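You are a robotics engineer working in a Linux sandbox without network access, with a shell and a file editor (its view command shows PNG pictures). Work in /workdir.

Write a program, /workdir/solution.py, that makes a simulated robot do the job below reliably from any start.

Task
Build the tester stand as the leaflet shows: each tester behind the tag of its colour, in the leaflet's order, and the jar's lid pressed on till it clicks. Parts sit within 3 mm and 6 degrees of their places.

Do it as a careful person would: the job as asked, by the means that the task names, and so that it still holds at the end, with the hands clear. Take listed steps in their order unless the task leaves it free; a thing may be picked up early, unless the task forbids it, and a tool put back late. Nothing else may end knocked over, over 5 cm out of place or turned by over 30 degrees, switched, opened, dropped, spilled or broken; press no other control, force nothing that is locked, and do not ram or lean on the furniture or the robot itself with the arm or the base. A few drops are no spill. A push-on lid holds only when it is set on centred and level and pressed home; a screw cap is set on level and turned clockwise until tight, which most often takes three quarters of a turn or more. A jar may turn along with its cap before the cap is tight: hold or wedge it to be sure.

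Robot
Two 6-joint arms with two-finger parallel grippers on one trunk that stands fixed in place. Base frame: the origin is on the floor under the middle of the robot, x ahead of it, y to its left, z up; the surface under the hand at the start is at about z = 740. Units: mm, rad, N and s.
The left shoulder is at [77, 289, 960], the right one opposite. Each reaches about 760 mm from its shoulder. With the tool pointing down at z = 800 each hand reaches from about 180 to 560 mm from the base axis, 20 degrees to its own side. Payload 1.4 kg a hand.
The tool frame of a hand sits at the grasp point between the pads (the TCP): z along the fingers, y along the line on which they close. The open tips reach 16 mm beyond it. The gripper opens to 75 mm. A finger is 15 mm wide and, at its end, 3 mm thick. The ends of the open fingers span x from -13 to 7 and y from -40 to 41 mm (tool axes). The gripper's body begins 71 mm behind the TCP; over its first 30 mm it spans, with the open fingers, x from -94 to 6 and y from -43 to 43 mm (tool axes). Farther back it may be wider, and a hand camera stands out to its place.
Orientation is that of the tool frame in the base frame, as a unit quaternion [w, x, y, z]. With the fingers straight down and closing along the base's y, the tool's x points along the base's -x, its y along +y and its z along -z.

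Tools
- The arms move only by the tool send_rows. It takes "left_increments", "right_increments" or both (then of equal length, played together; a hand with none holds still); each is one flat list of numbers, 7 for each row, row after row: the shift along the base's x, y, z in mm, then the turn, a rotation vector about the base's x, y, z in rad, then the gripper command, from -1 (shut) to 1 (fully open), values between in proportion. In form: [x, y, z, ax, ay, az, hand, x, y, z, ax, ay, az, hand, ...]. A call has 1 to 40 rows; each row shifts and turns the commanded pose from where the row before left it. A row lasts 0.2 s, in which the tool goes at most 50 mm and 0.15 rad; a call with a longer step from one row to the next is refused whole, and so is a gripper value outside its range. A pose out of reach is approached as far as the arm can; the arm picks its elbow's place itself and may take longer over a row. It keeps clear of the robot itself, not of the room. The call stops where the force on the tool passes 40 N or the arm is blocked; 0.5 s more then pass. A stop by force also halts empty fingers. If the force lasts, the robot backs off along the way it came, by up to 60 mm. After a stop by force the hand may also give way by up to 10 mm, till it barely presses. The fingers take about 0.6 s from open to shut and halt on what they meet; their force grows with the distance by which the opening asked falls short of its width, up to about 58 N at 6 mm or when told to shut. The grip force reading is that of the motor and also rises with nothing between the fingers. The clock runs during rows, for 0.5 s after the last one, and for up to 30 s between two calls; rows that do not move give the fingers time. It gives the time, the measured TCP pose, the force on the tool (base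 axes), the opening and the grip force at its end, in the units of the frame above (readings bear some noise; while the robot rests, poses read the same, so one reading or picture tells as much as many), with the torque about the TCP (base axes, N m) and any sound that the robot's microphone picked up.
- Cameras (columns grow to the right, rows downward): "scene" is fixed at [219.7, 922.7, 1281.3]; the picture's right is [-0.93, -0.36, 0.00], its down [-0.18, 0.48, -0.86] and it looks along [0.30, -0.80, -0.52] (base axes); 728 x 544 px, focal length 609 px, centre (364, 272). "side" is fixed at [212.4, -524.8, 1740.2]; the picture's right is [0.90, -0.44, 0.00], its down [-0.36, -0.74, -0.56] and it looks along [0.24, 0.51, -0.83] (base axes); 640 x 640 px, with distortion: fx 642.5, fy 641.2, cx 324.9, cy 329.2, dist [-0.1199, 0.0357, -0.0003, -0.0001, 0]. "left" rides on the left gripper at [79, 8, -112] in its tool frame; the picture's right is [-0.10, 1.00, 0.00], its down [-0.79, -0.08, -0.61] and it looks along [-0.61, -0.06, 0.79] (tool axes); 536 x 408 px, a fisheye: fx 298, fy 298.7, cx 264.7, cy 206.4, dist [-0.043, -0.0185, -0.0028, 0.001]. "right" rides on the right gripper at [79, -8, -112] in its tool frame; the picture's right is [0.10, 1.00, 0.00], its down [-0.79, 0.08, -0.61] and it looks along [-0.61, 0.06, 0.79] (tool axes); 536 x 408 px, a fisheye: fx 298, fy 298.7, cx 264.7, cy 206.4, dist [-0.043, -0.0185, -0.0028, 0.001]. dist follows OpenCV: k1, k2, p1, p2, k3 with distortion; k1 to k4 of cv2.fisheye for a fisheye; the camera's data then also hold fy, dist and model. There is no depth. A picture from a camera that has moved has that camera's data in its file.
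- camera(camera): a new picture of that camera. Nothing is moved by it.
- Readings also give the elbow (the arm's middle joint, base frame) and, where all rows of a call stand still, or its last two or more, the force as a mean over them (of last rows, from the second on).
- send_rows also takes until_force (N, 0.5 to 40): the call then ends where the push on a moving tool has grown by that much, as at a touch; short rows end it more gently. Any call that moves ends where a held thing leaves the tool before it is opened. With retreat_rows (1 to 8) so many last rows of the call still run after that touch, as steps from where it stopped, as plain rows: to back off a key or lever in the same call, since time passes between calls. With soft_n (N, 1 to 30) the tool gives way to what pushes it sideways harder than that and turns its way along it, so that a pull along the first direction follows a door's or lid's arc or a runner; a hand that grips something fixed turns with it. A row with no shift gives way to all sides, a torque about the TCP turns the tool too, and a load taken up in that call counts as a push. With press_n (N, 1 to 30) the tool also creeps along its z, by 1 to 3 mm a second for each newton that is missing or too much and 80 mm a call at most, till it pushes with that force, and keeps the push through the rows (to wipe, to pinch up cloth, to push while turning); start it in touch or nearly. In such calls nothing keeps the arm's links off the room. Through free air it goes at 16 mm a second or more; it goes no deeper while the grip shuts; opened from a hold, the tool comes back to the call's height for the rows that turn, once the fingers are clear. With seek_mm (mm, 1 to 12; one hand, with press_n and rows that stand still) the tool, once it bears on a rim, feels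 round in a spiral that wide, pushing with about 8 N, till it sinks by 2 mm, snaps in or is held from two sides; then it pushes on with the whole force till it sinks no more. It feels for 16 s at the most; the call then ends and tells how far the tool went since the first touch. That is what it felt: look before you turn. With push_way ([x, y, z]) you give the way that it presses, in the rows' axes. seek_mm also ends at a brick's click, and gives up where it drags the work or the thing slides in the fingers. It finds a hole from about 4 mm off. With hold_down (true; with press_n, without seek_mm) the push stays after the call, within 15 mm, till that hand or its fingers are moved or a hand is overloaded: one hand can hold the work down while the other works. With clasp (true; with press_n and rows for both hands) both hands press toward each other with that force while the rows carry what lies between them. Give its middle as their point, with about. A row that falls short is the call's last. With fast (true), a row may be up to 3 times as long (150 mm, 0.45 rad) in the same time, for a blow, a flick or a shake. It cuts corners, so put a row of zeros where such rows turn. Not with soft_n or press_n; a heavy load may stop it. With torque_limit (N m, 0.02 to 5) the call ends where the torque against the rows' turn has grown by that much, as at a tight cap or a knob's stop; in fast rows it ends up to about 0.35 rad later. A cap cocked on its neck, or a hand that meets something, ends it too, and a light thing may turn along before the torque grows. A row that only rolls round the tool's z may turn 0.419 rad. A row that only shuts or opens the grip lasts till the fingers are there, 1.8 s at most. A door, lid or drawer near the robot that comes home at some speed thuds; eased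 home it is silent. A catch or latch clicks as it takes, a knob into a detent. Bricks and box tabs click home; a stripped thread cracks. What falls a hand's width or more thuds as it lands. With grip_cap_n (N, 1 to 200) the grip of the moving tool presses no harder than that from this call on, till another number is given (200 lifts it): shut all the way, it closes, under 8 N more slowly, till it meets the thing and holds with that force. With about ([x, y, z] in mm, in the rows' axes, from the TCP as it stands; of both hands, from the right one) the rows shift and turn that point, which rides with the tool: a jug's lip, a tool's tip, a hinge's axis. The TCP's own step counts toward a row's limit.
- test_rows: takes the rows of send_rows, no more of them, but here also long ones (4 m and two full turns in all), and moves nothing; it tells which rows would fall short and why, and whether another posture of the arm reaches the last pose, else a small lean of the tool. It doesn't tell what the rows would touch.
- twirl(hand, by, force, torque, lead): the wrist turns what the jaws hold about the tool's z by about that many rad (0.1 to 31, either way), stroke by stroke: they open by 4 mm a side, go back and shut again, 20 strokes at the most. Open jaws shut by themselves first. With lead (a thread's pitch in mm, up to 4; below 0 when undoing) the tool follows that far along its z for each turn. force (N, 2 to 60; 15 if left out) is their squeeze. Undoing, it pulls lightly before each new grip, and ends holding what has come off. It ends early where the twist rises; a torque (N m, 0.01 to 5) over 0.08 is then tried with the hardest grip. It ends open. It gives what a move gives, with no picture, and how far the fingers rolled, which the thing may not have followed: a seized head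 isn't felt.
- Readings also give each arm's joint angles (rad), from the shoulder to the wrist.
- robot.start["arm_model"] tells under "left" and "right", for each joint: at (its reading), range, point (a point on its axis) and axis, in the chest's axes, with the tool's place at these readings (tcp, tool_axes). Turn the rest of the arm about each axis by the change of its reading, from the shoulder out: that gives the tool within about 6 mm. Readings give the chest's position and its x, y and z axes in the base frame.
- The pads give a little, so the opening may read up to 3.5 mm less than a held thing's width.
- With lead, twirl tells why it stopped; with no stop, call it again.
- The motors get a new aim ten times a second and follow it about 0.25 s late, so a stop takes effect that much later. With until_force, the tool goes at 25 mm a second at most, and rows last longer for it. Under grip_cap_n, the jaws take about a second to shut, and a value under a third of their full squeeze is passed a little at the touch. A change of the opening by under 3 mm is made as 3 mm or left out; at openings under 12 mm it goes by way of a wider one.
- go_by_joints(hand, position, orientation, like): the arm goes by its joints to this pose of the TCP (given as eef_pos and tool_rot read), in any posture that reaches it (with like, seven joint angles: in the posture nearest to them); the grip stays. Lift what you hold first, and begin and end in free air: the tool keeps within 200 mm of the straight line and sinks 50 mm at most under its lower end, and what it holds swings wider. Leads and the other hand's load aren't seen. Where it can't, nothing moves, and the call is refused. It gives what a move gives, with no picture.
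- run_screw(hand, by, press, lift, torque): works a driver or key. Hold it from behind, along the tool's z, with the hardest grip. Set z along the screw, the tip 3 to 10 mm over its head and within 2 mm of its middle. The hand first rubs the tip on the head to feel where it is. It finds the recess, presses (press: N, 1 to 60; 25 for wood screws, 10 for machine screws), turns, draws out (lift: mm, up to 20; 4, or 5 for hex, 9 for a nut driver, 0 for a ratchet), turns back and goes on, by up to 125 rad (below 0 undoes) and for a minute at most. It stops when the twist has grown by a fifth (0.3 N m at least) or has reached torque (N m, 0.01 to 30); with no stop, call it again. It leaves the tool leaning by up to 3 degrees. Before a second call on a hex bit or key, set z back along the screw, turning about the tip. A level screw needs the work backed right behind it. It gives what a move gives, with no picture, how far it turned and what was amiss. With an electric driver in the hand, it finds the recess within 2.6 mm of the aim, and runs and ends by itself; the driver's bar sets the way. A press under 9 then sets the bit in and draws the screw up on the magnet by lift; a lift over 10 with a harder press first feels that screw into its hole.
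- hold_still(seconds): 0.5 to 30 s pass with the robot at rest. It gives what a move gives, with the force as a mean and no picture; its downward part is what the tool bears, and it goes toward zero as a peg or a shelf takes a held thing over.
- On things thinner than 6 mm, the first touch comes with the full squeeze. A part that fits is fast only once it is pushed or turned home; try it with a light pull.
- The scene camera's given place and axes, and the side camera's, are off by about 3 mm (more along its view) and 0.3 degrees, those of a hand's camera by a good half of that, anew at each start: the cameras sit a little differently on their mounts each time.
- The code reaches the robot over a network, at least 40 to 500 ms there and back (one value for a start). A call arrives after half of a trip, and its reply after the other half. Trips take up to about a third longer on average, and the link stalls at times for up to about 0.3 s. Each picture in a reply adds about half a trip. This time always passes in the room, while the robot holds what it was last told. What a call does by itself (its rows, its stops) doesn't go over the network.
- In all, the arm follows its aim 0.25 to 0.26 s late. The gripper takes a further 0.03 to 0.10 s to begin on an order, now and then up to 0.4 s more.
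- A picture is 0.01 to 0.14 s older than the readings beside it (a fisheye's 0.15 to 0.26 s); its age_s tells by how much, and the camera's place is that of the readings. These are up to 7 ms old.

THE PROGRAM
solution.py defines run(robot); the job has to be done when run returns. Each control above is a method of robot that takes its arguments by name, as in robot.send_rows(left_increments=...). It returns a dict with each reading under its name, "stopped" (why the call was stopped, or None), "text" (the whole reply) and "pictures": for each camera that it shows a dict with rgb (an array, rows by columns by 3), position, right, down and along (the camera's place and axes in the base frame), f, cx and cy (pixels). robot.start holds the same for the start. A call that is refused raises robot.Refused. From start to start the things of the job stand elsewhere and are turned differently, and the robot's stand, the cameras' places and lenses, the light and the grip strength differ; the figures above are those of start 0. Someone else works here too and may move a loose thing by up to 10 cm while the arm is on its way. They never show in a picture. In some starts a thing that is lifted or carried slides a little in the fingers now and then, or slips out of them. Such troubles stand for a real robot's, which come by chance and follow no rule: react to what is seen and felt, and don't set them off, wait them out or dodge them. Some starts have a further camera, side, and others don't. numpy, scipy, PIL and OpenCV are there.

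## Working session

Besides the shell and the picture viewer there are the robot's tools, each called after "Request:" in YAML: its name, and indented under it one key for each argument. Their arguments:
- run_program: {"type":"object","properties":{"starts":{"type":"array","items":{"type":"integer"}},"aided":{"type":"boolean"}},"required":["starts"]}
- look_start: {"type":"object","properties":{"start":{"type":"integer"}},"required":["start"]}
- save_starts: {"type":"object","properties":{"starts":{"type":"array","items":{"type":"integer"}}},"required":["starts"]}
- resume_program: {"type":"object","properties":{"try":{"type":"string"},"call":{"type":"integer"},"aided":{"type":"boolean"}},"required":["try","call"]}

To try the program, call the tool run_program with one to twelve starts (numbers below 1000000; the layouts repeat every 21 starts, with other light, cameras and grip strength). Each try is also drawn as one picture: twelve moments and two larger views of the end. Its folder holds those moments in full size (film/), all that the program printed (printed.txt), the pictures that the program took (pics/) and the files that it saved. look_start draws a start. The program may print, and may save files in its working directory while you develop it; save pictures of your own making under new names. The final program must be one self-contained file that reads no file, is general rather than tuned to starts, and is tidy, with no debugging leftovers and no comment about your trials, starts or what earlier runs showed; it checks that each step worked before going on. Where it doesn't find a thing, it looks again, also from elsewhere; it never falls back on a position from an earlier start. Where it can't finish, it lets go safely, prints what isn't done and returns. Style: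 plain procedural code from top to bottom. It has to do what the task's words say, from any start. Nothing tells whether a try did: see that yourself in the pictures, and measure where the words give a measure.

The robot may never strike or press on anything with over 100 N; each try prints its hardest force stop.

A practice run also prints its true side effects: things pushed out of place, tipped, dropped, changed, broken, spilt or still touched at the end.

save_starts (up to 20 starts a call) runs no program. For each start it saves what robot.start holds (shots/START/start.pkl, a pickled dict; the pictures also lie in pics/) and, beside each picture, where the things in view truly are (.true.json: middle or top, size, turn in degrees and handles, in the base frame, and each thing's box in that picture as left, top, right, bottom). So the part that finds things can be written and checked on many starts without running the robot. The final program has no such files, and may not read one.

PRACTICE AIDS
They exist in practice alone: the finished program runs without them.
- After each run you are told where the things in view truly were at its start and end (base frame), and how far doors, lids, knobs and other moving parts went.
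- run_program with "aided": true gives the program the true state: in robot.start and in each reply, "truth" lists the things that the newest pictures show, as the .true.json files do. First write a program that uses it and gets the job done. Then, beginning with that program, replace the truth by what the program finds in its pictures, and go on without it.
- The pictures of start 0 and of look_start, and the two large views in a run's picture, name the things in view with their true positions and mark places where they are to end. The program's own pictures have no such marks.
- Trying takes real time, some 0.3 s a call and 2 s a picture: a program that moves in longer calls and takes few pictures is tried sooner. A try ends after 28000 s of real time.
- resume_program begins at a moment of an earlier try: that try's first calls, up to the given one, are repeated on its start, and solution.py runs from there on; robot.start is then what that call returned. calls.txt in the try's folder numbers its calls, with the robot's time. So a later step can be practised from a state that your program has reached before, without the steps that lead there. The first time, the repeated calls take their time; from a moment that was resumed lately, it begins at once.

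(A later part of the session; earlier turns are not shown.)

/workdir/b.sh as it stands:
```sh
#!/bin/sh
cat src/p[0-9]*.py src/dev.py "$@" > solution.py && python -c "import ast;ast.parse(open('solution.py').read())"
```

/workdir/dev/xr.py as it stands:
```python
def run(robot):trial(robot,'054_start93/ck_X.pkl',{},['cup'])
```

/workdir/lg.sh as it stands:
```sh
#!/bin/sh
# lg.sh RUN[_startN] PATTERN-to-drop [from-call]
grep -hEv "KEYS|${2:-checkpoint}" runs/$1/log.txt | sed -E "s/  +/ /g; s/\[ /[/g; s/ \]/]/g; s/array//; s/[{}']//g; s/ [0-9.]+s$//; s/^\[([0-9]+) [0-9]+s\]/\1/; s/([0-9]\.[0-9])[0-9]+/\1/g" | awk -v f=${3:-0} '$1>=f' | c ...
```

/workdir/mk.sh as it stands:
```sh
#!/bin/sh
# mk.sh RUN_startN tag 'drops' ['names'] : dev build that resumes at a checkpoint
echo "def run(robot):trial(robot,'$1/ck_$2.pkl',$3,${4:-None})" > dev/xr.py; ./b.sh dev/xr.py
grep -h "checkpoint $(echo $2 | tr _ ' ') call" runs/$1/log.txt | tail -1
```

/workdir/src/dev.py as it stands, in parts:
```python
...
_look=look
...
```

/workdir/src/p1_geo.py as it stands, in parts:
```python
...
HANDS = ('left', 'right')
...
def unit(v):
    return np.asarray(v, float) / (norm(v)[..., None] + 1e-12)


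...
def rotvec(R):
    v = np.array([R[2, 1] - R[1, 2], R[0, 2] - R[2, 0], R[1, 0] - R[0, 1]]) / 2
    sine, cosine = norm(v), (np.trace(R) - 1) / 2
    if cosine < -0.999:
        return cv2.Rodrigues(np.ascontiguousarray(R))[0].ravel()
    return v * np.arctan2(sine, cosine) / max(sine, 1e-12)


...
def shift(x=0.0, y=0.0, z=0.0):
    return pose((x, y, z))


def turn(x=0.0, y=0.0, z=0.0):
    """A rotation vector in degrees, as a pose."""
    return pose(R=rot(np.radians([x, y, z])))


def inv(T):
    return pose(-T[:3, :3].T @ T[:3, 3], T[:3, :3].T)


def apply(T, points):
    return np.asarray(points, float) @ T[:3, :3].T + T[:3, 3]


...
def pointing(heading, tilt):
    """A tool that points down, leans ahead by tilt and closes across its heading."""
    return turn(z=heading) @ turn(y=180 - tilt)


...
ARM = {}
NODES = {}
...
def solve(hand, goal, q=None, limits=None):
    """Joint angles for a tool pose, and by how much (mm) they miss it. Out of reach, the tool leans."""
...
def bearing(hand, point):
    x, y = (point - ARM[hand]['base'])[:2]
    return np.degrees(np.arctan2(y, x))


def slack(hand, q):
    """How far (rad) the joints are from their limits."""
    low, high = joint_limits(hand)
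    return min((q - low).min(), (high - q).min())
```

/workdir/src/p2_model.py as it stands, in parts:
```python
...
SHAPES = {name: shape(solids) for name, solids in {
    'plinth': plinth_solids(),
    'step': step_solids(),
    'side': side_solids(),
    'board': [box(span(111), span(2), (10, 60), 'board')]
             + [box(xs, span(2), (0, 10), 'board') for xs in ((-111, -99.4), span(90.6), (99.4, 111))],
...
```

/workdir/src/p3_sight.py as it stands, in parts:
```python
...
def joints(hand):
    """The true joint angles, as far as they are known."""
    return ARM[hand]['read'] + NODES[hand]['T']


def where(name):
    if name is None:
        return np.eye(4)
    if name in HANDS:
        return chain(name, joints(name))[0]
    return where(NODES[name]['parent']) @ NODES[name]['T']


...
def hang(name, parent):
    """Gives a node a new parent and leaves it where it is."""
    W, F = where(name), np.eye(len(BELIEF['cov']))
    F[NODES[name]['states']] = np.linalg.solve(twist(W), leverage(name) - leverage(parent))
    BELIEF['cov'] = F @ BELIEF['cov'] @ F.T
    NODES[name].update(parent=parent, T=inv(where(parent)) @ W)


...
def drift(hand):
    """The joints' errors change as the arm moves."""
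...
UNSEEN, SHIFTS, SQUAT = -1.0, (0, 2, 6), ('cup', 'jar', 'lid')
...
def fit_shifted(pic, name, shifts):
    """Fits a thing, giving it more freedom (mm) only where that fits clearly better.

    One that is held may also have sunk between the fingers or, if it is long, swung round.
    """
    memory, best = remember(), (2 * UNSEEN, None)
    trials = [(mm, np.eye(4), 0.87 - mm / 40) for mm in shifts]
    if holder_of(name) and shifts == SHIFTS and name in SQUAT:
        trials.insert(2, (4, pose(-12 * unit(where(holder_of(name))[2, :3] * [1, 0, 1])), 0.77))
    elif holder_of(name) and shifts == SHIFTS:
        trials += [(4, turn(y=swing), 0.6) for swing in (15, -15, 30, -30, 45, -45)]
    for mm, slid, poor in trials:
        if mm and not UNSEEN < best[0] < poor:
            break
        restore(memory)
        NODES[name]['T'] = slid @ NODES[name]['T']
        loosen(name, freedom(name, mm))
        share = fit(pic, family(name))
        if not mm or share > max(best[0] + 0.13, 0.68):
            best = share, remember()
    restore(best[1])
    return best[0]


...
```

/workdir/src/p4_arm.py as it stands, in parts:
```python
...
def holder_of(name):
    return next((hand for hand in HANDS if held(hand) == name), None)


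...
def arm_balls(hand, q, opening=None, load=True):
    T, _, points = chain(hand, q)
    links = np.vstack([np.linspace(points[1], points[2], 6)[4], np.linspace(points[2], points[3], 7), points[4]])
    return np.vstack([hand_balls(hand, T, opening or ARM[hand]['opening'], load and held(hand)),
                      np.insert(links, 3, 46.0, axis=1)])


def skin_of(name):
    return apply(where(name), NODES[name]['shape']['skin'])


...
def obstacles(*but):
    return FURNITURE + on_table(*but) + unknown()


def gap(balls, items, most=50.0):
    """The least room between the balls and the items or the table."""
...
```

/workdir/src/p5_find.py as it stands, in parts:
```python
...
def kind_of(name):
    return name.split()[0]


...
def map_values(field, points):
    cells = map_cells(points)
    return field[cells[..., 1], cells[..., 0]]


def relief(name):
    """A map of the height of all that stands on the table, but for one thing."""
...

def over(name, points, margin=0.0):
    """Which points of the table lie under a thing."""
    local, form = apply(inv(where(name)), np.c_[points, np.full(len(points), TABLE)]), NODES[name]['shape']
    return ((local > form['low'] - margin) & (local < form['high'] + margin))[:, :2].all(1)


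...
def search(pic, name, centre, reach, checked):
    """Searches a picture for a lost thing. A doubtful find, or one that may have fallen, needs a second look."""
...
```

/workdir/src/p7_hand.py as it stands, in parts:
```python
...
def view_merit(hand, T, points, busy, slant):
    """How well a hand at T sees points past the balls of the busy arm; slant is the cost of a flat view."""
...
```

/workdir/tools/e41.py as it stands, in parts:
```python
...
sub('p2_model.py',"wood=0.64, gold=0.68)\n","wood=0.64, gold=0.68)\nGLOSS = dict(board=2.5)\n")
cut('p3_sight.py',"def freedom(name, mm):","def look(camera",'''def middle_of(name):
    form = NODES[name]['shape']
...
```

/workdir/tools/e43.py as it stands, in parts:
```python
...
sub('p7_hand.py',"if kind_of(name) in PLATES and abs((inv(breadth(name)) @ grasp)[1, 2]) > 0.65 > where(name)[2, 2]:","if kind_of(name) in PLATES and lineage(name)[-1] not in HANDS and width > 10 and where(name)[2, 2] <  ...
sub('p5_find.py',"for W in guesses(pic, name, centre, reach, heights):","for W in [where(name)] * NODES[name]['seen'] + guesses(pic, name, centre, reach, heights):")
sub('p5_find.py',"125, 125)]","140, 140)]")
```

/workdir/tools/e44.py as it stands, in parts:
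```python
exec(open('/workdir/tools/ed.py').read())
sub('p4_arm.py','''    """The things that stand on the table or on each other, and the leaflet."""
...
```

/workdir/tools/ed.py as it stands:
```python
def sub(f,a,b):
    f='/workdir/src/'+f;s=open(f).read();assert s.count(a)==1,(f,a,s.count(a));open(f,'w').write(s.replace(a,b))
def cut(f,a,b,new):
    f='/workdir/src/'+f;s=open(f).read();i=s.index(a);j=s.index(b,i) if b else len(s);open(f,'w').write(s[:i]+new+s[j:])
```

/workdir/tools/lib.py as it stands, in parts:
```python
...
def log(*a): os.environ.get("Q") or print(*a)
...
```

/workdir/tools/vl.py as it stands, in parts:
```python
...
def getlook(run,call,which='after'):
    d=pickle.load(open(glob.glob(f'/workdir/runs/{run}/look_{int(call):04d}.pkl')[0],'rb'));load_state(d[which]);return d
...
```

```bash
cd /workdir && ./lg.sh 055_start93 "watch" 551 | cut -c1-110 | head -70
```

```text
552 look left plinth: 0.8, left tray: 0.9, right tray: 0.9
552 guess cup [481. 263. 1052.] 7.0 -1.0 0.0 33 53
552 guess cup [498. 204. 759.] 99.0 79.0 0.6 43 45
552 guess cup [491. 208. 763.] 94.0 83.0 0.5 45 45
552 guess cup [509. 204. 761.] 94.0 95.0 0.6 41 45
552 guess cup [513. 226. 759.] 105.0 -127.0 0.6 43 44
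552 guess cup [491. 207. 764.] 83.0 -128.0 0.5 49 50
552 guess cup [494. 213. 767.] 106.0 111.0 0.6 45 45
552 guess cup [503. 201. 762.] 89.0 -127.0 0.6 43 45
554 look left plinth: 0.8, left tray: 0.8, right tray: 0.7
554 guess cup [511. 227. 759.] 105.0 -128.0 0.5 40 49
554 guess cup [507. 198. 759.] 90.0 -139.0 0.8 28 54
554 guess cup [511. 202. 760.] 93.0 93.0 0.4 39 48
556 look left plinth: 0.8, left tray: 0.8, right tray: 0.8
556 guess cup [511. 227. 759.] 105.0 -127.0 0.5 39 48
556 guess cup [507. 198. 759.] 89.0 -124.0 0.5 28 52
556 guess cup [510. 202. 760.] 93.0 93.0 0.5 37 47
557 look scene plinth: 0.8, right tray: 0.7, left tray: 0.8
557 guess cup [481. 264. 1052.] 7.0 -1.0 0.0 42 42
558 look side plinth: 0.9, right tray: 0.9, left tray: 0.8
558 guess cup [481. 263. 1052.] 7.0 -1.0 0.0 65 65
558 guess cup [505. 199. 759.] 91.0 77.0 0.7 41 41
558 guess cup [503. 197. 756.] 90.0 -85.0 0.7 37 37
558 guess cup [505. 202. 761.] 99.0 74.0 0.7 41 41
558 guess cup [506. 200. 763.] 90.0 -9.0 0.7 42 42
558 guess cup [508. 229. 761.] 89.0 81.0 0.7 48 48
558 guess cup [530. 218. 757.] 94.0 141.0 0.4 36 39
558 guess cup [507. 227. 758.] 89.0 60.0 0.7 47 47
560 look left plinth: 0.8, left tray: 0.8, right tray: 0.7
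560 guess cup [508. 228. 760.] 90.0 61.0 0.7 29 47
560 guess cup [505. 199. 760.] 90.0 -92.0 0.7 30 54
560 guess cup [508. 228. 760.] 90.0 -16.0 0.6 30 47
560 guess cup [505. 199. 760.] 90.0 -6.0 0.7 30 55
560 guess cup [505. 199. 760.] 90.0 -50.0 0.7 30 54
560 guess cup [504. 204. 761.] 91.0 20.0 0.6 45 53
562 look left plinth: 0.8, left tray: 0.9, right tray: 0.8
562 guess cup [508. 229. 761.] 89.0 81.0 -1.0 8 48
562 guess cup [503. 197. 756.] 90.0 -85.0 -1.0 5 51
562 guess cup [507. 227. 758.] 89.0 60.0 -1.0 7 45
562 guess cup [505. 199. 760.] 90.0 -12.0 0.9 8 54
562 guess cup [505. 199. 760.] 90.0 -80.0 0.9 8 54
562 guess cup [505. 199. 759.] 90.0 6.0 1.0 7 53
564 look left plinth: 0.8, left tray: 0.8, right tray: 0.9
564 guess cup [481. 263. 1052.] 7.0 -1.0 -0.0 13 56
564 guess cup [510. 233. 759.] 88.0 91.0 0.8 39 39
564 guess cup [489. 228. 773.] 92.0 -102.0 0.5 41 41
564 guess cup [513. 206. 755.] 98.0 98.0 0.9 37 39
564 guess cup [487. 203. 751.] 61.0 -172.0 0.0 40 45
564 guess cup [495. 216. 750.] 113.0 -142.0 0.0 30 37
564 guess cup [489. 224. 773.] 109.0 -116.0 0.6 37 43
564 guess cup [506. 236. 762.] 75.0 108.0 0.8 41 44
566 look left plinth: 0.8, left tray: 0.9, right tray: 0.8
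566 guess cup [514. 206. 755.] 97.0 98.0 0.8 27 35
566 guess cup [507. 237. 762.] 76.0 108.0 0.9 39 51
566 guess cup [510. 234. 759.] 89.0 91.0 0.8 31 47
566 REFOUND cup True [507. 237. 762.] 76.0 108.0 None
566 == checkpoint cup refound call 566
566 ease -7.6
566 PICK left cup [-3. 0. 48.] 40.0 40 0.0
568 look left plinth: 0.7, left tray: 0.4, cup: 0.7
568 TROUBLE the cup has shifted
568 ease -14.6
568 rescue 16.7
569 PICK left cup [-1.4 0.0 27.4] 45.0 38 0.0
572 look left plinth: 0.9, left tray: 0.8, cup: 0.5
572 TROUBLE the cup lies the other way round
572 ease -63.2
572 rescue 14.2
572 PICK left cup [-6.2 -1.6 11.6] 110.0 38 0.0
575 look left left tray: 0.9, plinth: 0.6, cup: 0.8
```

```bash
cd /workdir && ./lg.sh 055_start93 "guess" 551 | cut -c1-110 | grep -v "look" | head -50; cat > tools/t75.py <<'E'
exec(open('/workdir/tools/vl.py').read().split("if __name__")[0])
d=getlook('055_start93',560);hand='left'
points=apply(shift(506,221,760)@turn(x=90)@shift(z=-25),SHAPES['cup']['skin']);middle=points.mean(0)
busy=arm_balls('right',joints('right'),load=False);o=[]
for off, tilt, far in itertools.product(range(-60, 61, 20), (0, 15, 30, 45), (220, 280, 350, 430)):
    T = pointing(bearing(hand, middle) + off, tilt)
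    T[:3, 3] = middle - apply(T, NODES['camera ' + hand]['T'][:3, 3] + far * unit([-0.27, 0, 1]))
    q,miss=solve(hand,T)
    o.append((round(view_merit(hand,T,points,busy,.8),2),off,tilt,far,round(miss),round(slack(hand,q),2),round(gap(arm_balls(hand,q),obstacles(),40))))
for x in sorted(o,reverse=True)[:14]:print(x)
print(sum(x[0]>-10 for x in o))
E
python tools/t75.py
```

```text
551 watch left -0.7 None 0
552 watch left -0.5 [286.9 176.6 948.0 -13.5 134.4 5.6] 0
554 watch left -0.6 [267.4 159.2 952.7 -7.6 134.8 3.1] 4
558 watch left -0.5 [278.5 179.4 952.4 -14. 134.4 5.8] 3
560 watch left -0.9 [293.3 78.7 947.5 -30.5 132.1 12.6] 1
562 watch left 0.2 [221.4 182.3 1001.0 -5.3 149.9 1.4] 2
564 watch left -0.9 [280.3 160.1 945.3 -8.7 134.7 3.6] 2
566 REFOUND cup True [507. 237. 762.] 76.0 108.0 None
566 == checkpoint cup refound call 566
566 ease -7.6
566 PICK left cup [-3. 0. 48.] 40.0 40 0.0
568 TROUBLE the cup has shifted
568 ease -14.6
568 rescue 16.7
569 PICK left cup [-1.4 0.0 27.4] 45.0 38 0.0
572 TROUBLE the cup lies the other way round
572 ease -63.2
572 rescue 14.2
572 PICK left cup [-6.2 -1.6 11.6] 110.0 38 0.0
581 over cup -0.3
584 shut [-1.1 1.8 1.5 -0.4 -0.1 -0.2] 39.4
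586 meeting [-13, 3, 4, 4, 4, 4, 3, -11, -33, 4, 4, 4, 4, 4, -12, -16, -23, 3, 4, 4, 4, 4, -11, -14]
586 HAND OVER left [399.5 181.1 1014.8 47.6 26.1 -78.4] [2.1 -2.1 48. -162.2 67.2 14.1]
596 over cup -0.9
599 shut [-1.0 -0.3 -3.1 -0.3 -0.1 0.2] 38.9
604 SET DOWN right [269.9 -63.6 740. 0. 0. -60.]
612 PICK left cup [-2.9 -0.7 48.] 10.0 40 0.0
619 over cup 0.1
622 shut [-1.8 -0.6 0.0 0.0 -0.3 0.0] 39.4
625 watch right 0.5 [315.8 -184.6 958. -106.2 96.5 44.0] 2
629 inhand [0.2 -0.7 0.2 -0.4 -0.1 0.1]
631 inhand [-0.0 -0.0 0.1 -0.0 -0.0 0.0]
632 inhand [0.0 -0.0 0.0 -0.0 -0.0 0.0]
635 aimed [-0.4 0.3 -0.2 0.0 0.2 0.0]
635 == checkpoint cup aim call 635
636 pressed [-0.7 -1.1 -0.2 -0.2 0.3 -0.0] -0.1
638 relaxed [-0.4 -0.7 0.0 -0.4 0.2 0.1]
642 DONE cup [0.1 0.0 -0. -0.2 0.6 84.5] lean 0.0 None
642 == checkpoint cup call 642
(np.float64(-0.4), 20, 45, 430, 0, np.float64(0.67), 35)
(np.float64(-0.97), 40, 45, 430, 0, np.float64(0.47), 35)
(np.float64(-3.1), -20, 45, 430, 0, np.float64(0.66), -11)
(np.float64(-3.41), 0, 45, 430, 0, np.float64(0.48), -16)
(np.float64(-3.72), 20, 45, 350, 0, np.float64(0.65), -18)
(np.float64(-3.76), 40, 30, 430, 0, np.float64(0.29), -15)
(np.float64(-3.81), 60, 45, 350, 0, np.float64(0.3), -9)
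(np.float64(-3.87), 20, 30, 430, 0, np.float64(0.51), -14)
(np.float64(-3.88), 0, 30, 430, 0, np.float64(0.59), -25)
(np.float64(-4.16), -40, 45, 430, 0, np.float64(0.45), -27)
(np.float64(-4.57), 0, 45, 350, 0, np.float64(0.5), -35)
(np.float64(-4.58), 40, 45, 350, 0, np.float64(0.81), -21)
(np.float64(-5.56), -20, 30, 430, 0, np.float64(0.51), -51)
(np.float64(-5.74), -40, 30, 430, 0, np.float64(0.28), -53)
41
```

```bash
cd /workdir && cat src/p4_arm.py
```

```text
# --------------------------------------------------------------- clearance
# For this the arm is a cloud of balls: rows of x, y, z and radius.

def finger_balls():
    balls = []
    for z in (13.5, 9, 4, -2, -9, -17, -27, -38, -50):
        inner, outer, back = (np.interp(z, FINGER[:, 0], FINGER[:, k]) for k in (1, 2, 3))
        r = (outer - inner) / 2
        count = 2 + int((6.5 - back - 2 * r) / max(5, 1.5 * r))
        balls += [(x, inner + r, z, r) for x in np.linspace(back + r, 6.5 - r, count)]
    return np.array(balls + [(x, 14, -62, 11) for x in range(-84, 0, 16)])


FINGER_BALLS = finger_balls()
BODY_BALLS = np.array([(x, y, -78, 16) for x in (-79, -55, -32, -9) for y in (-29, -10, 10, 29)]
                      + [(-45, 0, z, 40) for z in (-112, -140, -170)])
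CAMERA_BALLS = np.array([(x, 8, -135 + x / 7, 7) for x in range(0, 75, 12)] + [(87, 8, -119, 17)])
FURNITURE = [(shape([box((-300, 184), span(500), (849, 922), 'dark'),
                     box((-300, 110), span(500), (700, 855), 'dark'),
                     *(cylinder(77, y, (900, 1060), 55, 'dark') for y in span(289))]), np.eye(4)),
             (shape([box((0, 200), span(330), (0, 330), 'paper')]), shift(LEAFLET, 120, TABLE) @ turn(y=28))]
WHOLE_TABLE = shape([box((300, 900), span(700), (TABLE, 915), 'table')]), np.eye(4)
SURROUNDINGS = shape([box(span(140), span(140), (-300, 0), 'table')])


def held(hand):
    return next((name for name in things() if NODES[name]['parent'] == hand), None)


def holder_of(name):
    return next((hand for hand in HANDS if held(hand) == name), None)


def hand_balls(hand, T, opening, load=None):
    finger, mirror = FINGER_BALLS + [0, opening / 2, 0, 0], np.array([1, -1, 1, 1])
    balls = [finger, finger * mirror, BODY_BALLS, CAMERA_BALLS * (1 if hand == 'left' else mirror)]
    if load:
        balls.append(np.insert(apply(NODES[load]['T'], NODES[load]['shape']['skin']), 3, 1.0, axis=1))
    balls = np.vstack(balls)
    return np.c_[apply(T, balls[:, :3]), balls[:, 3]]


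def arm_balls(hand, q, opening=None, load=True):
    T, _, points = chain(hand, q)
    links = np.vstack([np.linspace(points[1], points[2], 6)[4], np.linspace(points[2], points[3], 7), points[4]])
    return np.vstack([hand_balls(hand, T, opening or ARM[hand]['opening'], load and held(hand)),
                      np.insert(links, 3, 46.0, axis=1)])


def skin_of(name):
    return apply(where(name), NODES[name]['shape']['skin'])


def on_table(*but):
    return [(NODES[name]['shape'], where(name)) for name in things()
            if name not in but and lineage(name)[-1] not in HANDS]


def unknown():
    """The spaces in which lost things may be."""
    return [WHOLE_TABLE if name in ('plinth', *STOCK) else
            (SURROUNDINGS, shift(*where(name)[:2, 3], skin_of(name)[:, 2].max()))
            for name, node in NODES.items() if node['lost'] and (node['seen'] or name in ('plinth', *STOCK))]


def obstacles(*but):
    return FURNITURE + on_table(*but) + unknown()


def gap(balls, items, most=50.0):
    """The least room between the balls and the items or the table."""
    centres, radii = balls[:, :3], balls[:, 3]
    least = min(most, (centres[:, 2] - radii).min() - TABLE)
    for form, W in items:
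        local = (centres - W[:3, 3]) @ W[:3, :3]
        near = norm(local - np.clip(local, form['low'], form['high'])) - radii < least
        for solid in form['solids'] if near.any() else []:
            least = min(least, (distance(solid, local[near]) - radii[near]).min())
    return least


def ball_gap(a, b):
    squares = (a[:, :3] ** 2).sum(1)[:, None] + (b[:, :3] ** 2).sum(1) - 2 * a[:, :3] @ b[:, :3].T
    return (np.sqrt(np.maximum(squares, 0)) - a[:, 3:] - b[:, 3]).min()


def other(hand):
    return HANDS[1 - HANDS.index(hand)]


def room_along(hand, path):
    items, rest = obstacles(), arm_balls(other(hand), joints(other(hand)))
    clouds = [arm_balls(hand, q) for q in path]
    return np.array([min(gap(balls, items, 30), ball_gap(balls, rest) - 15) for balls in clouds])


# ------------------------------------------------------------------ motion

STIFFNESS = np.array([80, 80, 80, 10, 10, 10]) * 1000.0
WEIGHT = dict(side=0.9, step=0.9, board=0.6, tester=0.5, cup=0.8, jar=0.6)


class Trouble(Exception):
    """A step that did not work."""


def take_readings(reply):
    ROBOT['reply'] = reply
    if any(sound in str(reply.get('heard')) for sound in ('snap', 'click')):
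        ROBOT['clicked'] = True
    for hand, arm in ARM.items():
        w, *v = reply[hand + '_tool_rot']
        arm['pose'] = pose(reply[hand + '_eef_pos'], rot(2 * np.arctan2(norm(v), w) * unit(v)))
        angles = np.array(reply[hand + '_joint angles'])[JOINTS]
        arm['read'] = solve(hand, mount_error(hand) @ arm['pose'], angles, arm['stops'])[0]
        arm['opening'] = reply[hand + '_opening']


def connect(robot):
    """Sets up the arms and the cameras from the first readings."""
    start = robot.start
    ROBOT.update(link=robot, fixed=[camera for camera in start['pictures'] if camera not in HANDS])
    chest = pose(start['chest position'], np.array(start['chest axes']).T)
    for hand in HANDS:
        model = start['arm_model'][hand]
        u, _, v = np.linalg.svd(np.array(model['tool_axes']).T)
        ARM[hand] = dict(
            chest=chest, tool=pose(model['tcp'], u @ v), base=apply(chest, model['point'][0]),
            axis=unit(np.array(model['axis'])[JOINTS]), point=np.array(model['point'])[JOINTS],
            at=np.array(model['at'])[JOINTS], range=np.array(model['range'])[JOINTS].T,
            sag=np.zeros(6), lag=np.array([4.5, 15.5, 6, 7, 9, 6]) / 1000, grip=1.0)
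        ARM[hand]['stops'] = ARM[hand]['range'] + [[-0.2], [0.2]]
        put('mount ' + hand, None, chest, spread(12, 12, 12, 0.01, 0.01, 0.01))
        put(hand, None, np.zeros(6), np.diag(np.radians([1.2, 0.7, 0.7, 3, 3, 3]) ** 2))
    take_readings(start)
    for hand, arm in ARM.items():
        arm.update(command=arm['pose'], looked=arm['read'])
        constrain((twist(shift(*-arm['pose'][:3, 3])) @ leverage(hand))[:3], np.zeros(3), [6, 6, 6])
    for camera, pic in start['pictures'].items():
        if camera in HANDS:
            ARM[camera]['bracket'] = inv(ARM[camera]['pose']) @ camera_pose(pic)
            put('camera ' + camera, camera, ARM[camera]['bracket'], spread(2, 2, 2, 0.25, 0.25, 0.25))
            fit(dict(pic, node='camera ' + camera), [camera + ' +', camera + ' -'])
        else:
            put('camera ' + camera, None, camera_pose(pic), spread(3, 3, 5, 0.35, 0.35, 0.35))


def check_hold(hand):
    """Notes when what the hand held has slipped out. The cup may then still hang by its strips."""
    arm, name = ARM[hand], held(hand)
    if not name or arm['opening'] > 0.8 * arm['hold'] - 0.5:
        return
    if name == 'cup' and arm['opening'] > 10:
        NODES[name]['T'] = NODES[name]['T'] @ shift(z=inv(NODES[name]['T'])[2, 3] - 74)
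        loosen(name, spread(2, 2, 8, 4, 4, 1))
        arm['hold'], ROBOT['makeshift'] = arm['opening'], True
        raise Trouble('the cup has slid down to its strips')
    hang(name, None)
    NODES[name]['lost'] = True
    raise Trouble(f'the {name} slipped out of the fingers')


def last_aim(reply, aims):
    """The pose that a hand is left commanded to after rows that led through these aims."""
    short = re.search(r'row (\d+): .*?short by ([\d.]+) mm and ([\d.]+) rad', reply['text'])
    if not short:
        return aims[-1]
    end, before = aims[int(short[1])], aims[int(short[1]) - 1]
    missed = float(short[2]) + 3 * np.degrees(float(short[3]))
    return blend(end, before, min(1, missed / (np.dot(apart(end, before), (1, 3)) + 1e-6)))


def send(hand, commands, grips=None, **options):
    """Plays joint commands, one to a row. Returns whether all of them ran."""
    arm, rows, aims = ARM[hand], [], [ARM[hand]['command']]
    low, high = arm['range'] + [[0.02], [-0.02]]
    low[2] = least_elbow(hand, 5)
    for q, fingers in zip(commands, grips or itertools.repeat(arm['grip'])):
        A, B = aims[-1], inv(mount_error(hand)) @ chain(hand, np.clip(q, low, high))[0]
        step = np.r_[B[:3, 3] - A[:3, 3], rotvec(B[:3, :3] @ A[:3, :3].T)]
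        count = 1 + int(max(norm(step[:3]) / 49, norm(step[3:]) / 0.148))
        rows += [[*(step / count).tolist(), float(fingers)]] * count
        aims += [blend(A, B, (k + 1) / count) for k in range(count)]
    arm['aim'] = commands[-1]
    for first in range(0, len(rows), 40):
        reply = ROBOT['link'].send_rows(**{hand + '_increments': sum(rows[first:first + 40], [])}, **options)
        take_readings(reply)
        arm['command'] = arm['pose'] if reply['stopped'] else last_aim(reply, aims[first:first + 41])
        arm['grip'] = rows[first:first + 40][-1][-1]
        check_hold(hand)
        if reply['stopped'] or 'short' in reply['text']:
            return False
    return True


def spring(hand, q, force, point=None):
    """The command's offset that makes the tool push with a force at a point."""
    return jacobian(hand, q, point)[1][:3].T @ force / STIFFNESS


def bearing_load(hand, q):
    name = held(hand)
    if not name:
        return 0.0
    middle = apply(chain(hand, q)[0] @ NODES[name]['T'], middle_of(name))
    return spring(hand, q, WEIGHT.get(name.split()[0], 0.0) * UP, middle)


def drive(hand, path, offsets=None):
    """Follows true joint angles. In free air (no offsets) it learns the joints' lag."""
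    arm, commands = ARM[hand], []
    way, mark = np.zeros(6), joints(hand)
    for k, q in enumerate(path):
        moves = abs(q - mark) > 0.0012
        way, mark = np.where(moves, np.sign(q - mark), way), np.where(moves, q, mark)
        commands.append(q - NODES[hand]['T'] + arm['sag'] + arm['lag'] * way + bearing_load(hand, q)
                        + (0 if offsets is None else offsets[k]))
    done = send(hand, commands)
    if done and offsets is None:
        short = np.clip(path[-1] - joints(hand), -0.02, 0.02) * abs(way)
        arm['sag'] = np.clip(arm['sag'] + 0.3 * short, -0.03, 0.03)
        arm['lag'] = np.clip(arm['lag'] + 0.06 * short * way, 0.002, 0.03)
    return done


def eased(count):
    return (1 - np.cos(np.pi * np.arange(1, count + 1) / count)) / 2


def joint_path(hand, poses):
    path = [joints(hand)]
    for T in poses:
        path.append(solve(hand, T, path[-1])[0])
    return path[1:]


def glide(hand, goal, step=12.0):
    """Moves the tool along a straight line."""
    start = where(hand)
    mm, degrees = apart(start, goal)
    count = 1 + int(max(mm / step, degrees / 4))
    return drive(hand, joint_path(hand, [blend(start, goal, f) for f in eased(count)]))


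def settle(hand, goal, within=1.0, tries=3):
    """Closes in on a goal and returns whether it came near. A hand that is held up learns nothing."""
    arm, goal = ARM[hand], nearest(hand, goal)
    learned = dict(sag=arm['sag'], lag=arm['lag'])
    for _ in range(tries):
        mm, degrees = apart(where(hand), goal)
        if mm < within and degrees < 0.7 * within:
            break
        glide(hand, goal)
    near = apart(where(hand), goal)[0] < within + 4.5
    if not near:
        arm.update(learned)
    return near


def joint_leg(hand, a, b, speed=1.0):
    ends = [chain(hand, a + f * (b - a))[0] for f in (0, 0.5, 1)]
    mm, degrees = np.add(apart(*ends[:2]), apart(*ends[1:]))
    return [a + f * (b - a) for f in eased(2 + int(max(mm / 28, degrees / 5) / speed))]


def raised(hand, q, height, draw):
    """The posture q lifted to a height, and drawn in by draw or as far as that needs."""
    T = chain(hand, q)[0]
    inward = unit((ARM[hand]['base'] - T[:3, 3]) * [1, 1, 0])
    for back in draw + np.array([0, 20, 50, 100]):
        lifted, miss = solve(hand, pose(max(0, height - T[2, 3]) * UP + back * inward) @ T, q)
        if miss < 1 and slack(hand, lifted) > 0:
            break
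    return lifted


def route(hand, goal):
    """The best way to a pose over whatever is between, and the room (mm) that it has to spare."""
    start, (end, miss) = joints(hand), solve(hand, goal)
    if miss > 45:
        return -100.0, []
    ends = np.array([where(hand)[:3, 3], goal[:3, 3]])
    routes = []
    for rise, draw in itertools.product((0, 40, 80, 130, 180, 240, 300), (0, 120, -80)):
        stops = [start, *(raised(hand, q, ends[:, 2].min() + rise, draw) for q in (start, end)), end]
        legs = [(a, b) for a, b in zip(stops, stops[1:]) if abs(a - b).max() > 0.003] or [(start, end)]
        path = [start] + [q for a, b in legs for q in joint_leg(hand, a, b)]
        room, at = room_along(hand, path), np.array([chain(hand, q)[0][:3, 3] for q in path])
        needed = np.minimum(28, (room[[0, -1]] - 4 + 0.15 * norm(at[:, None] - ends)).min(1))
        routes.append(((room - needed).min(), path[1:]))
        if routes[-1][0] >= 0:
            break
    return max(routes, key=lambda option: option[0])


def park(hand):
    goal = shift(330, 420 if hand == 'left' else -420, 1000) @ pointing(0, 0)
    if apart(where(hand), goal)[0] > 60:
        travel(hand, goal, False)


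def travel(hand, goal, right_of_way=True):
    (spare, path), right_of_way = route(hand, goal), right_of_way and not held(other(hand))
    if spare < -12 and right_of_way:
        park(other(hand))
        spare, path = route(hand, goal)
    log('tight route', hand, round(spare, 1)) if spare < 0 else 0
    if spare < -16:
        raise Trouble(f'the {hand} hand has no free way')
    if not drive(hand, path) and apart(where(hand), goal)[0] > 40:
        if right_of_way:
            park(other(hand))
        raise Trouble(f'the {hand} hand was stopped on its way')


def set_fingers(hand, opening, **options):
    """Takes the strain off the arm, then moves the fingers."""
    arm = ARM[hand]
    rest = arm['read'] + arm['sag']
    fingers = min(1.0, opening / 37.5 - 1)
    send(hand, [rest] * 3, [arm['grip'], fingers, fingers], **options)
```

```bash
cd /workdir && cat > tools/e1.py <<'E'
exec(open('/workdir/tools/ed.py').read())
sub('p4_arm.py',"""    hang(name, None)
    NODES[name]['lost'] = True
    raise""","""    note_fallen(name)
    raise""")
sub('p5_find.py',"def over(name,",'''def note_fallen(name):
    """Marks a thing as lost, a little over the highest thing that it may have come down on."""
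    hang(name, None)
    heights, points = cv2.dilate(relief(name), np.ones((61, 61))), skin_of(name)
    fall = max(0, (points[:, 2] - map_values(heights, points)).min() - 30)
    NODES[name].update(lost=True, T=shift(z=-fall) @ where(name))


def over(name,''')
E
python tools/e1.py; ./lg.sh 054_start95 "zzz" 345 | head -48 | cut -c1-120; ./lg.sh 054_start99 "zzz" 360 | head -36 | cut -c1-120
```

```text
347 look right right tray: 0.7, plinth: 0.7, tag purple: 0.9
349 over tag purple -0.1
351 look right right tray: 0.6, plinth: 0.7, tag purple: 0.8
352 shut [-1.4 -0.5 -0.7 -0.1 -0.4 0.1] 35.6
354 watch left 0.5 None 0
356 look right plinth: 0.8, right tray: 0.6, left tray: 0.9, tag purple: 0.8
356 inhand [-0.0 -0.5 0.0 -0.2 0. 0.0]
358 look right plinth: 0.8, right tray: 0.5, left tray: 1.0, tag purple: 0.8
358 inhand [0.0 -7.5 1.1 -23.1 -0.0 0.1]
358 TROUBLE the tag purple has slid in the fingers
358 watch left 0.8 [419.7 172.3 1011.7 115.7 105.8 -31.0] 2
361 look right plinth: 0.8, right tray: 0.6, tag purple: 0.6
361 inhand [-0.0 0.1 0.1 0.4 0.1 -0.0]
363 look right plinth: 0.8, right tray: 0.3, tag purple: 0.8
363 inhand [0.1 4.5 1.9 9.1 0.0 -0.5]
363 TROUBLE the tag purple has slid in the fingers
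363 watch left 0.8 [184.9 104.4 1013.3 17.8 134.0 -7.3] 2
366 look right plinth: 0.8, right tray: 0.3, left tray: 0.9, tag purple: 0.9
366 inhand [-0.0 1.3 -0.2 9.2 -0.2 0.2]
366 TROUBLE the tag purple has slid in the fingers
366 watch left 0.6 [313.8 183.1 973.4 63.7 122.1 -26.4] 2
369 look right plinth: 0.8, left tray: 0.9, right tray: 0.5, tag purple: 0.9
369 inhand [-0.0 -0.1 0.1 0.9 -0.0 -0.2]
371 look right plinth: 0.8, right tray: 0.3, tag purple: 0.5
371 inhand [0. -0.1 0.0 0.7 -0.0 -0.2]
372 look left plinth: 0.9, right tray: 0.8, tag purple: -1.0
372 inhand [0. -0.0 0.0 0. -0. -0.]
375 aimed [-1.6 1.0 0.5 0.1 -0.1 -0.0]
375 == checkpoint tag purple aim call 375
376 pressed [0.7 -1.8 0.2 -0.3 0.0 -0.1] 0.2
378 relaxed [0.4 -1.2 1.3 -0.1 0.0 -0.0]
381 look left plinth: 0.8, right tray: 0.8, tag purple: 0.4
382 look right plinth: 0.8, right tray: 0.7, left tray: 0.9, tag purple: 1.0
382 DONE tag purple [0.2 -0.0 0.0 0.6 0.3 0.0] lean -0.1 None
382 == checkpoint tag purple call 382
382 ease 9.5
382 PICK right tester red [0.6 -2.9 71.] 40.0 18 0.0
384 look right right tray: 0.8, left tray: 0.9, plinth: 0.5, tester red: 0.8
387 look right right tray: 0.8, tester red: 0.8
387 over tester red 0.3
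389 look right right tray: 0.8, tester red: 0.7
390 shut [0.0 0.1 -0.4 -0.0 0.0 0.0] 17.1
392 watch left 0.5 [264.5 284.9 1008.2 44.9 128.7 -18.6] 2
395 look right plinth: 0.9, left tray: 0.9, tester red: 0.8
395 inhand [0.0 -1.3 -0.2 -0.8 -0.3 0.0]
397 look left plinth: 0.8, right tray: 0.9, left tray: 0.8, tester red: 0.8
397 inhand [-0.1 0.8 -0.0 0.3 0.0 0.0]
398 look right plinth: 0.9, left tray: 0.9, tester red: 0.8
360 shut [0.0 -0.0 0.3 -0.0 0.0 0.0] 35.4
362 watch left 0.5 None 0
364 look right plinth: 0.8, right tray: 0.7, left tray: 0.9, tag purple: 0.9
364 inhand [-0.2 -0.2 0.4 -0.0 0.0 -0.]
366 look right plinth: 0.8, right tray: 0.6, left tray: 0.9, tag purple: 0.8
366 inhand [0.1 -6.2 0.7 -22.9 -0.2 0.1]
366 TROUBLE the tag purple has slid in the fingers
366 watch left 0.9 [410.4 184.8 1010.5 114.5 106.8 -30.6] 2
369 look right plinth: 0.8, right tray: 0.6, tag purple: 0.9
369 inhand [-0.0 3.9 2.2 18.3 -0.0 -0.1]
369 TROUBLE the tag purple has slid in the fingers
369 watch left 0.8 [180.2 113.6 1012.8 16.4 134.1 -6.8] 2
372 look right plinth: 0.8, right tray: 0.6, left tray: 0.9, tag purple: 0.8
372 inhand [0.0 -0.0 -0.1 0.5 -0.0 -0.4]
374 look right plinth: 0.8, right tray: 0.6, tag purple: 0.8
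374 inhand [0.0 -3.7 1.4 -24.7 -0.2 -0.2]
374 TROUBLE the tag purple has slid in the fingers
374 watch left 0.8 [410.3 184.9 1010.5 114.5 106.8 -30.7] 2
377 look right plinth: 0.8, right tray: 0.7, tag purple: 0.7
377 inhand [-0.0 0.7 0.1 1.8 0.0 0.2]
379 look right plinth: 0.9, right tray: 0.6, left tray: 1.0, tag purple: 0.6
379 inhand [0. 0.2 -0.0 1.1 0.0 -0.2]
380 look left plinth: 0.8, right tray: 0.8, tag purple: 0.5
380 inhand [0.0 1.9 0.0 8.6 -0.1 -0.4]
380 TROUBLE the tag purple has slid in the fingers
380 watch left 0.8 [180.2 113.6 1012.7 16.4 134.1 -6.8] 2
383 look right plinth: 0.8, right tray: 0.6, left tray: 0.9, tag purple: 0.9
383 inhand [0.0 0. -0.1 0.3 0.0 0.0]
385 look right plinth: 0.8, right tray: 0.5, tag purple: 0.6
385 inhand [-0. -0.0 -0.0 0.3 -0.0 0.1]
386 look left plinth: 0.8, right tray: 0.8, left tray: 0.9, tag purple: 0.5
386 inhand [-0.0 0.4 -0.1 0.5 -0.0 -0.5]
388 aimed [0.1 0.2 0.5 0.2 0.0 -0.2]
388 == checkpoint tag purple aim call 388
389 pressed [0.6 -2.5 4.6 -0.4 0.4 -0.9] 4.8
390 wiggled [-0.9 -2.1 3.9 -0.5 0.0 -0.8] 3.9
```

```bash
cd /workdir && S=300 python tools/vl.py 054_start95 356:tag_purple 358:tag_purple 363:tag_purple 366:tag_purple && cp viz/v.png viz/a.png && S=300 python tools/vl.py 054_start99 364:tag_purple 366:tag_purple 374:tag_purple 385:tag_purple && python -c "
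import cv2,numpy as np
a=cv2.imread('viz/a.png');b=cv2.imread('viz/v.png');cv2.imwrite('viz/v.png',np.hstack([a,b]))"; grep -h "inhand" runs/05[14]_*/log.txt | wc -l;  grep -H "TROUBLE.*slid" runs/0[45]*/log.txt | cut -c1-100 | awk -F: '{print $1}' | sort | uniq -c
```

```text
1648
      2 runs/042_start52/log.txt
      1 runs/042_start59/log.txt
      1 runs/050_start70/log.txt
      3 runs/054_start95/log.txt
      4 runs/054_start99/log.txt
```

View /workdir/viz/v.png

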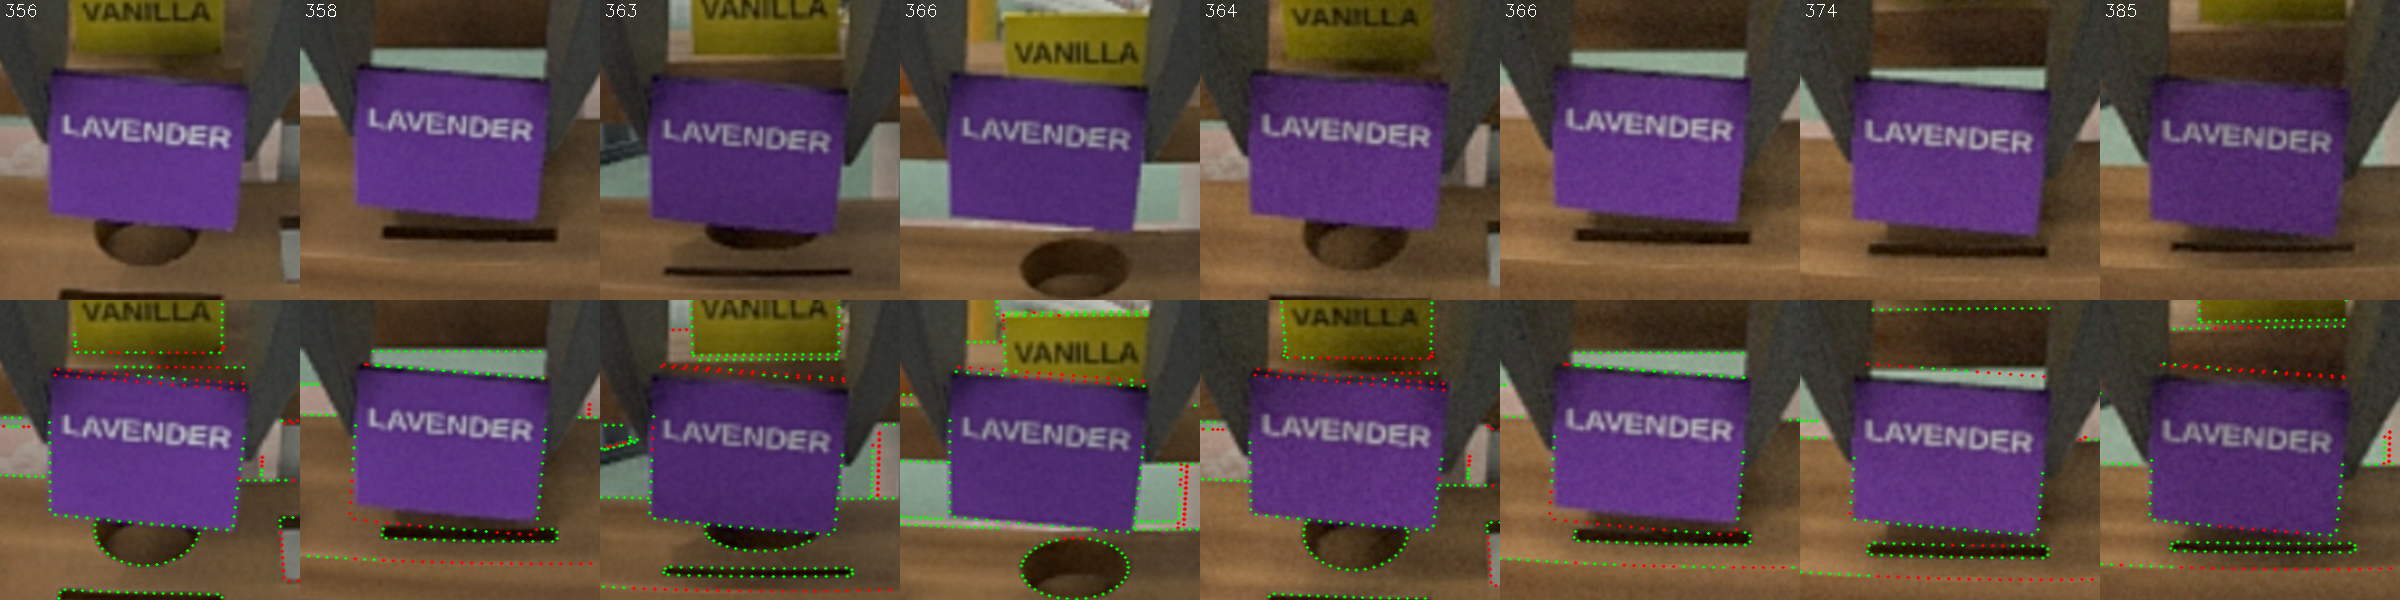

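```bash
cd /workdir && grep -H "TROUBLE.*slid" runs/042*/log.txt runs/050*/log.txt | cut -c1-100; cat > tools/t76.py <<'E'
exec(open('/workdir/tools/vl.py').read().split("if __name__")[0])
_fit=fit
def fit(pic,names,enough=.5):
    s=_fit(pic,names,enough)
    if names==[NAME]:print('%.2f(%d)'%(s,np.degrees(rotvec((inv(T0)@NODES[NAME]['T'])[:3,:3]))[0]),end=' ')
    return s
NAME='tag purple'
for r,c in (('054_start95',356),('054_start95',358),('054_start99',364),('054_start99',366),('054_start99',374)):
  for rep in range(2):
    d=getlook(r,c,'before');T0=NODES[NAME]['T'];snap=lambda cam:([drift(h) for h in HANDS],dict(d['pic']))[1]
    ARM.update(d['after']['arm']);[ARM[h].update(looked=d['before']['arm'][h]['looked']) for h in HANDS]
    _look('right',*d['wanted']);print(r,c)
E
Q=1 python tools/t76.py
python - <<'E'
import re,glob,numpy as np
S={}
for f in glob.glob('/workdir/runs/05[14]_*/log.txt'):
    L=open(f).read().split('\n')
    for a,b in zip(L,L[1:]):
        m=re.search(r"look right .*'(tag \w+)': ([-\d.]+)",a)
        if m and 'inhand' in b:S.setdefault(m[1],[]).append(float(m[2]))
for k,v in S.items():print(k,len(v),np.percentile(v,[0,5,25,50]).round(2))
E
```

```text
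runs/042_start52/log.txt:[550 1607s] TROUBLE the tester green has slid in the fingers
runs/042_start52/log.txt:[553 1621s] TROUBLE the tester green has slid in the fingers
runs/042_start59/log.txt:[536 1318s] TROUBLE the tester green has slid in the fingers
runs/050_start70/log.txt:[736 783s] TROUBLE the cup has slid in the fingers
0.90(0) 054_start95 356
0.90(0) 054_start95 356
0.55(0) 0.58(0) 0.60(0) 0.65(-5) 0.48(14) 0.85(-23) 054_start95 358
0.55(0) 0.59(0) 0.63(0) 0.66(-5) 0.46(14) 0.83(-23) 054_start95 358
0.92(0) 054_start99 364
0.91(0) 054_start99 364
0.50(0) 0.51(0) 0.63(1) 0.48(-15) 0.62(2) 0.85(-22) 054_start99 366
0.50(0) 0.57(0) 0.60(1) 0.53(-5) 0.62(2) 0.85(-22) 054_start99 366
0.47(0) 0.51(3) 0.59(4) 0.50(-15) 0.58(5) 0.81(-24) 054_start99 374
0.48(0) 0.51(3) 0.52(4) 0.50(-4) 0.56(5) 0.87(-27) 054_start99 374
tag red 52 [0.78 0.9  0.96 0.98]
tag orange 52 [0.77 0.86 0.93 0.98]
tag yellow 50 [0.88 0.9  0.94 0.99]
tag green 66 [0.63 0.83 0.9  0.94]
tag blue 52 [0.73 0.75 0.86 0.92]
tag purple 70 [0.59 0.63 0.7  0.85]
```

```bash
cd /workdir && cat > tools/e1.py <<'E'
exec(open('/workdir/tools/ed.py').read())
sub('p3_sight.py',"    elif holder_of(name) and shifts == SHIFTS:\n","    elif holder_of(name) and shifts == SHIFTS and kind_of(name) != 'tag':\n")
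E
python tools/e1.py; cat src/p8_drag.py | head -5 >/dev/null
python - <<'E'
import pickle
d=pickle.load(open('/workdir/runs/054_start88/look_0396.pkl','rb'));pickle.dump(d['before'],open('/workdir/runs/054_start88/ck_X.pkl','wb'))
E
./mk.sh 054_start88 tag_yellow '{}' "['tag green']"
```

```text
[394 1521s] == checkpoint tag yellow call 394
```

Request:
resume_program:
  try: "054_start88"
  call: 394

```text
start 88: the program ran to its end; ended at 933 s after 38 calls; force stops 0; side effects: none; picture: runs/056_start88/film.png
truly, at the start (base frame, mm): pink stone plinth middle [544.0, 119.0, 750.0], turned 62.0 degrees; stepped side middle [614.0, 479.0, 825.0], turned 2.0 degrees; stepped side middle [657.0, 480.0, 825.0], turned 2.0 degrees; wooden step middle [292.0, 381.0, 748.0], turned 85.0 degrees; wooden step middle [509.0, 421.0, 754.0], turned -88.0 degrees; name board middle [571.0, 423.0, 778.0], turned -88.0 degrees; red scent tag middle [485.0, -169.0, 763.0], turned -88.0 degrees; red tester middle [601.0, -236.0, 784.0], turned -88.0 degrees; orange scent tag middle [490.0, -309.0, 763.0], turned -88.0 degrees; orange tester middle [659.0, -164.0, 784.0], turned -88.0 degrees; yellow scent tag middle [445.0, -171.0, 763.0], turned -88.0 degrees; yellow tester middle [661.0, -234.0, 784.0], turned -88.0 degrees; green scent tag middle [487.0, -239.0, 763.0], turned -88.0 degrees; green tester middle [604.0, -306.0, 784.0], turned -88.0 degrees; blue scent tag middle [450.0, -311.0, 763.0], turned -88.0 degrees; blue tester middle [664.0, -304.0, 784.0], turned -88.0 degrees
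truly, at the end (base frame, mm): pink stone plinth middle [403.0, 73.0, 750.0], turned -52.0 degrees; stepped side middle [484.0, 15.0, 825.0], turned -52.0 degrees; stepped side middle [367.0, 165.0, 825.0], turned -52.0 degrees; wooden step middle [398.0, 69.0, 798.0], turned -52.0 degrees; wooden step middle [438.0, 99.0, 832.0], turned -52.0 degrees; name board middle [465.0, 121.0, 905.0], turned -52.0 degrees; red scent tag middle [389.0, 136.0, 846.0], turned -52.0 degrees; red tester middle [601.0, -236.0, 784.0], turned -88.0 degrees; orange scent tag middle [425.0, 89.0, 846.0], turned -52.0 degrees; orange tester middle [659.0, -164.0, 784.0], turned -88.0 degrees; yellow scent tag middle [461.0, 44.0, 846.0], turned -52.0 degrees; yellow tester middle [661.0, -234.0, 784.0], turned -88.0 degrees; green scent tag middle [350.0, 104.0, 812.0], turned -52.0 degrees; green tester middle [604.0, -306.0, 784.0], turned -88.0 degrees; blue scent tag middle [450.0, -311.0, 763.0], turned -88.0 degrees; blue tester middle [664.0, -304.0, 784.0], turned -88.0 degrees
built tag green
```

```bash
cd /workdir && ./mk.sh 054_start88 tag_yellow "{'tag green':[7],'tag blue':[9],'tag purple':[10]}"
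```

```text
[394 1521s] == checkpoint tag yellow call 394
```

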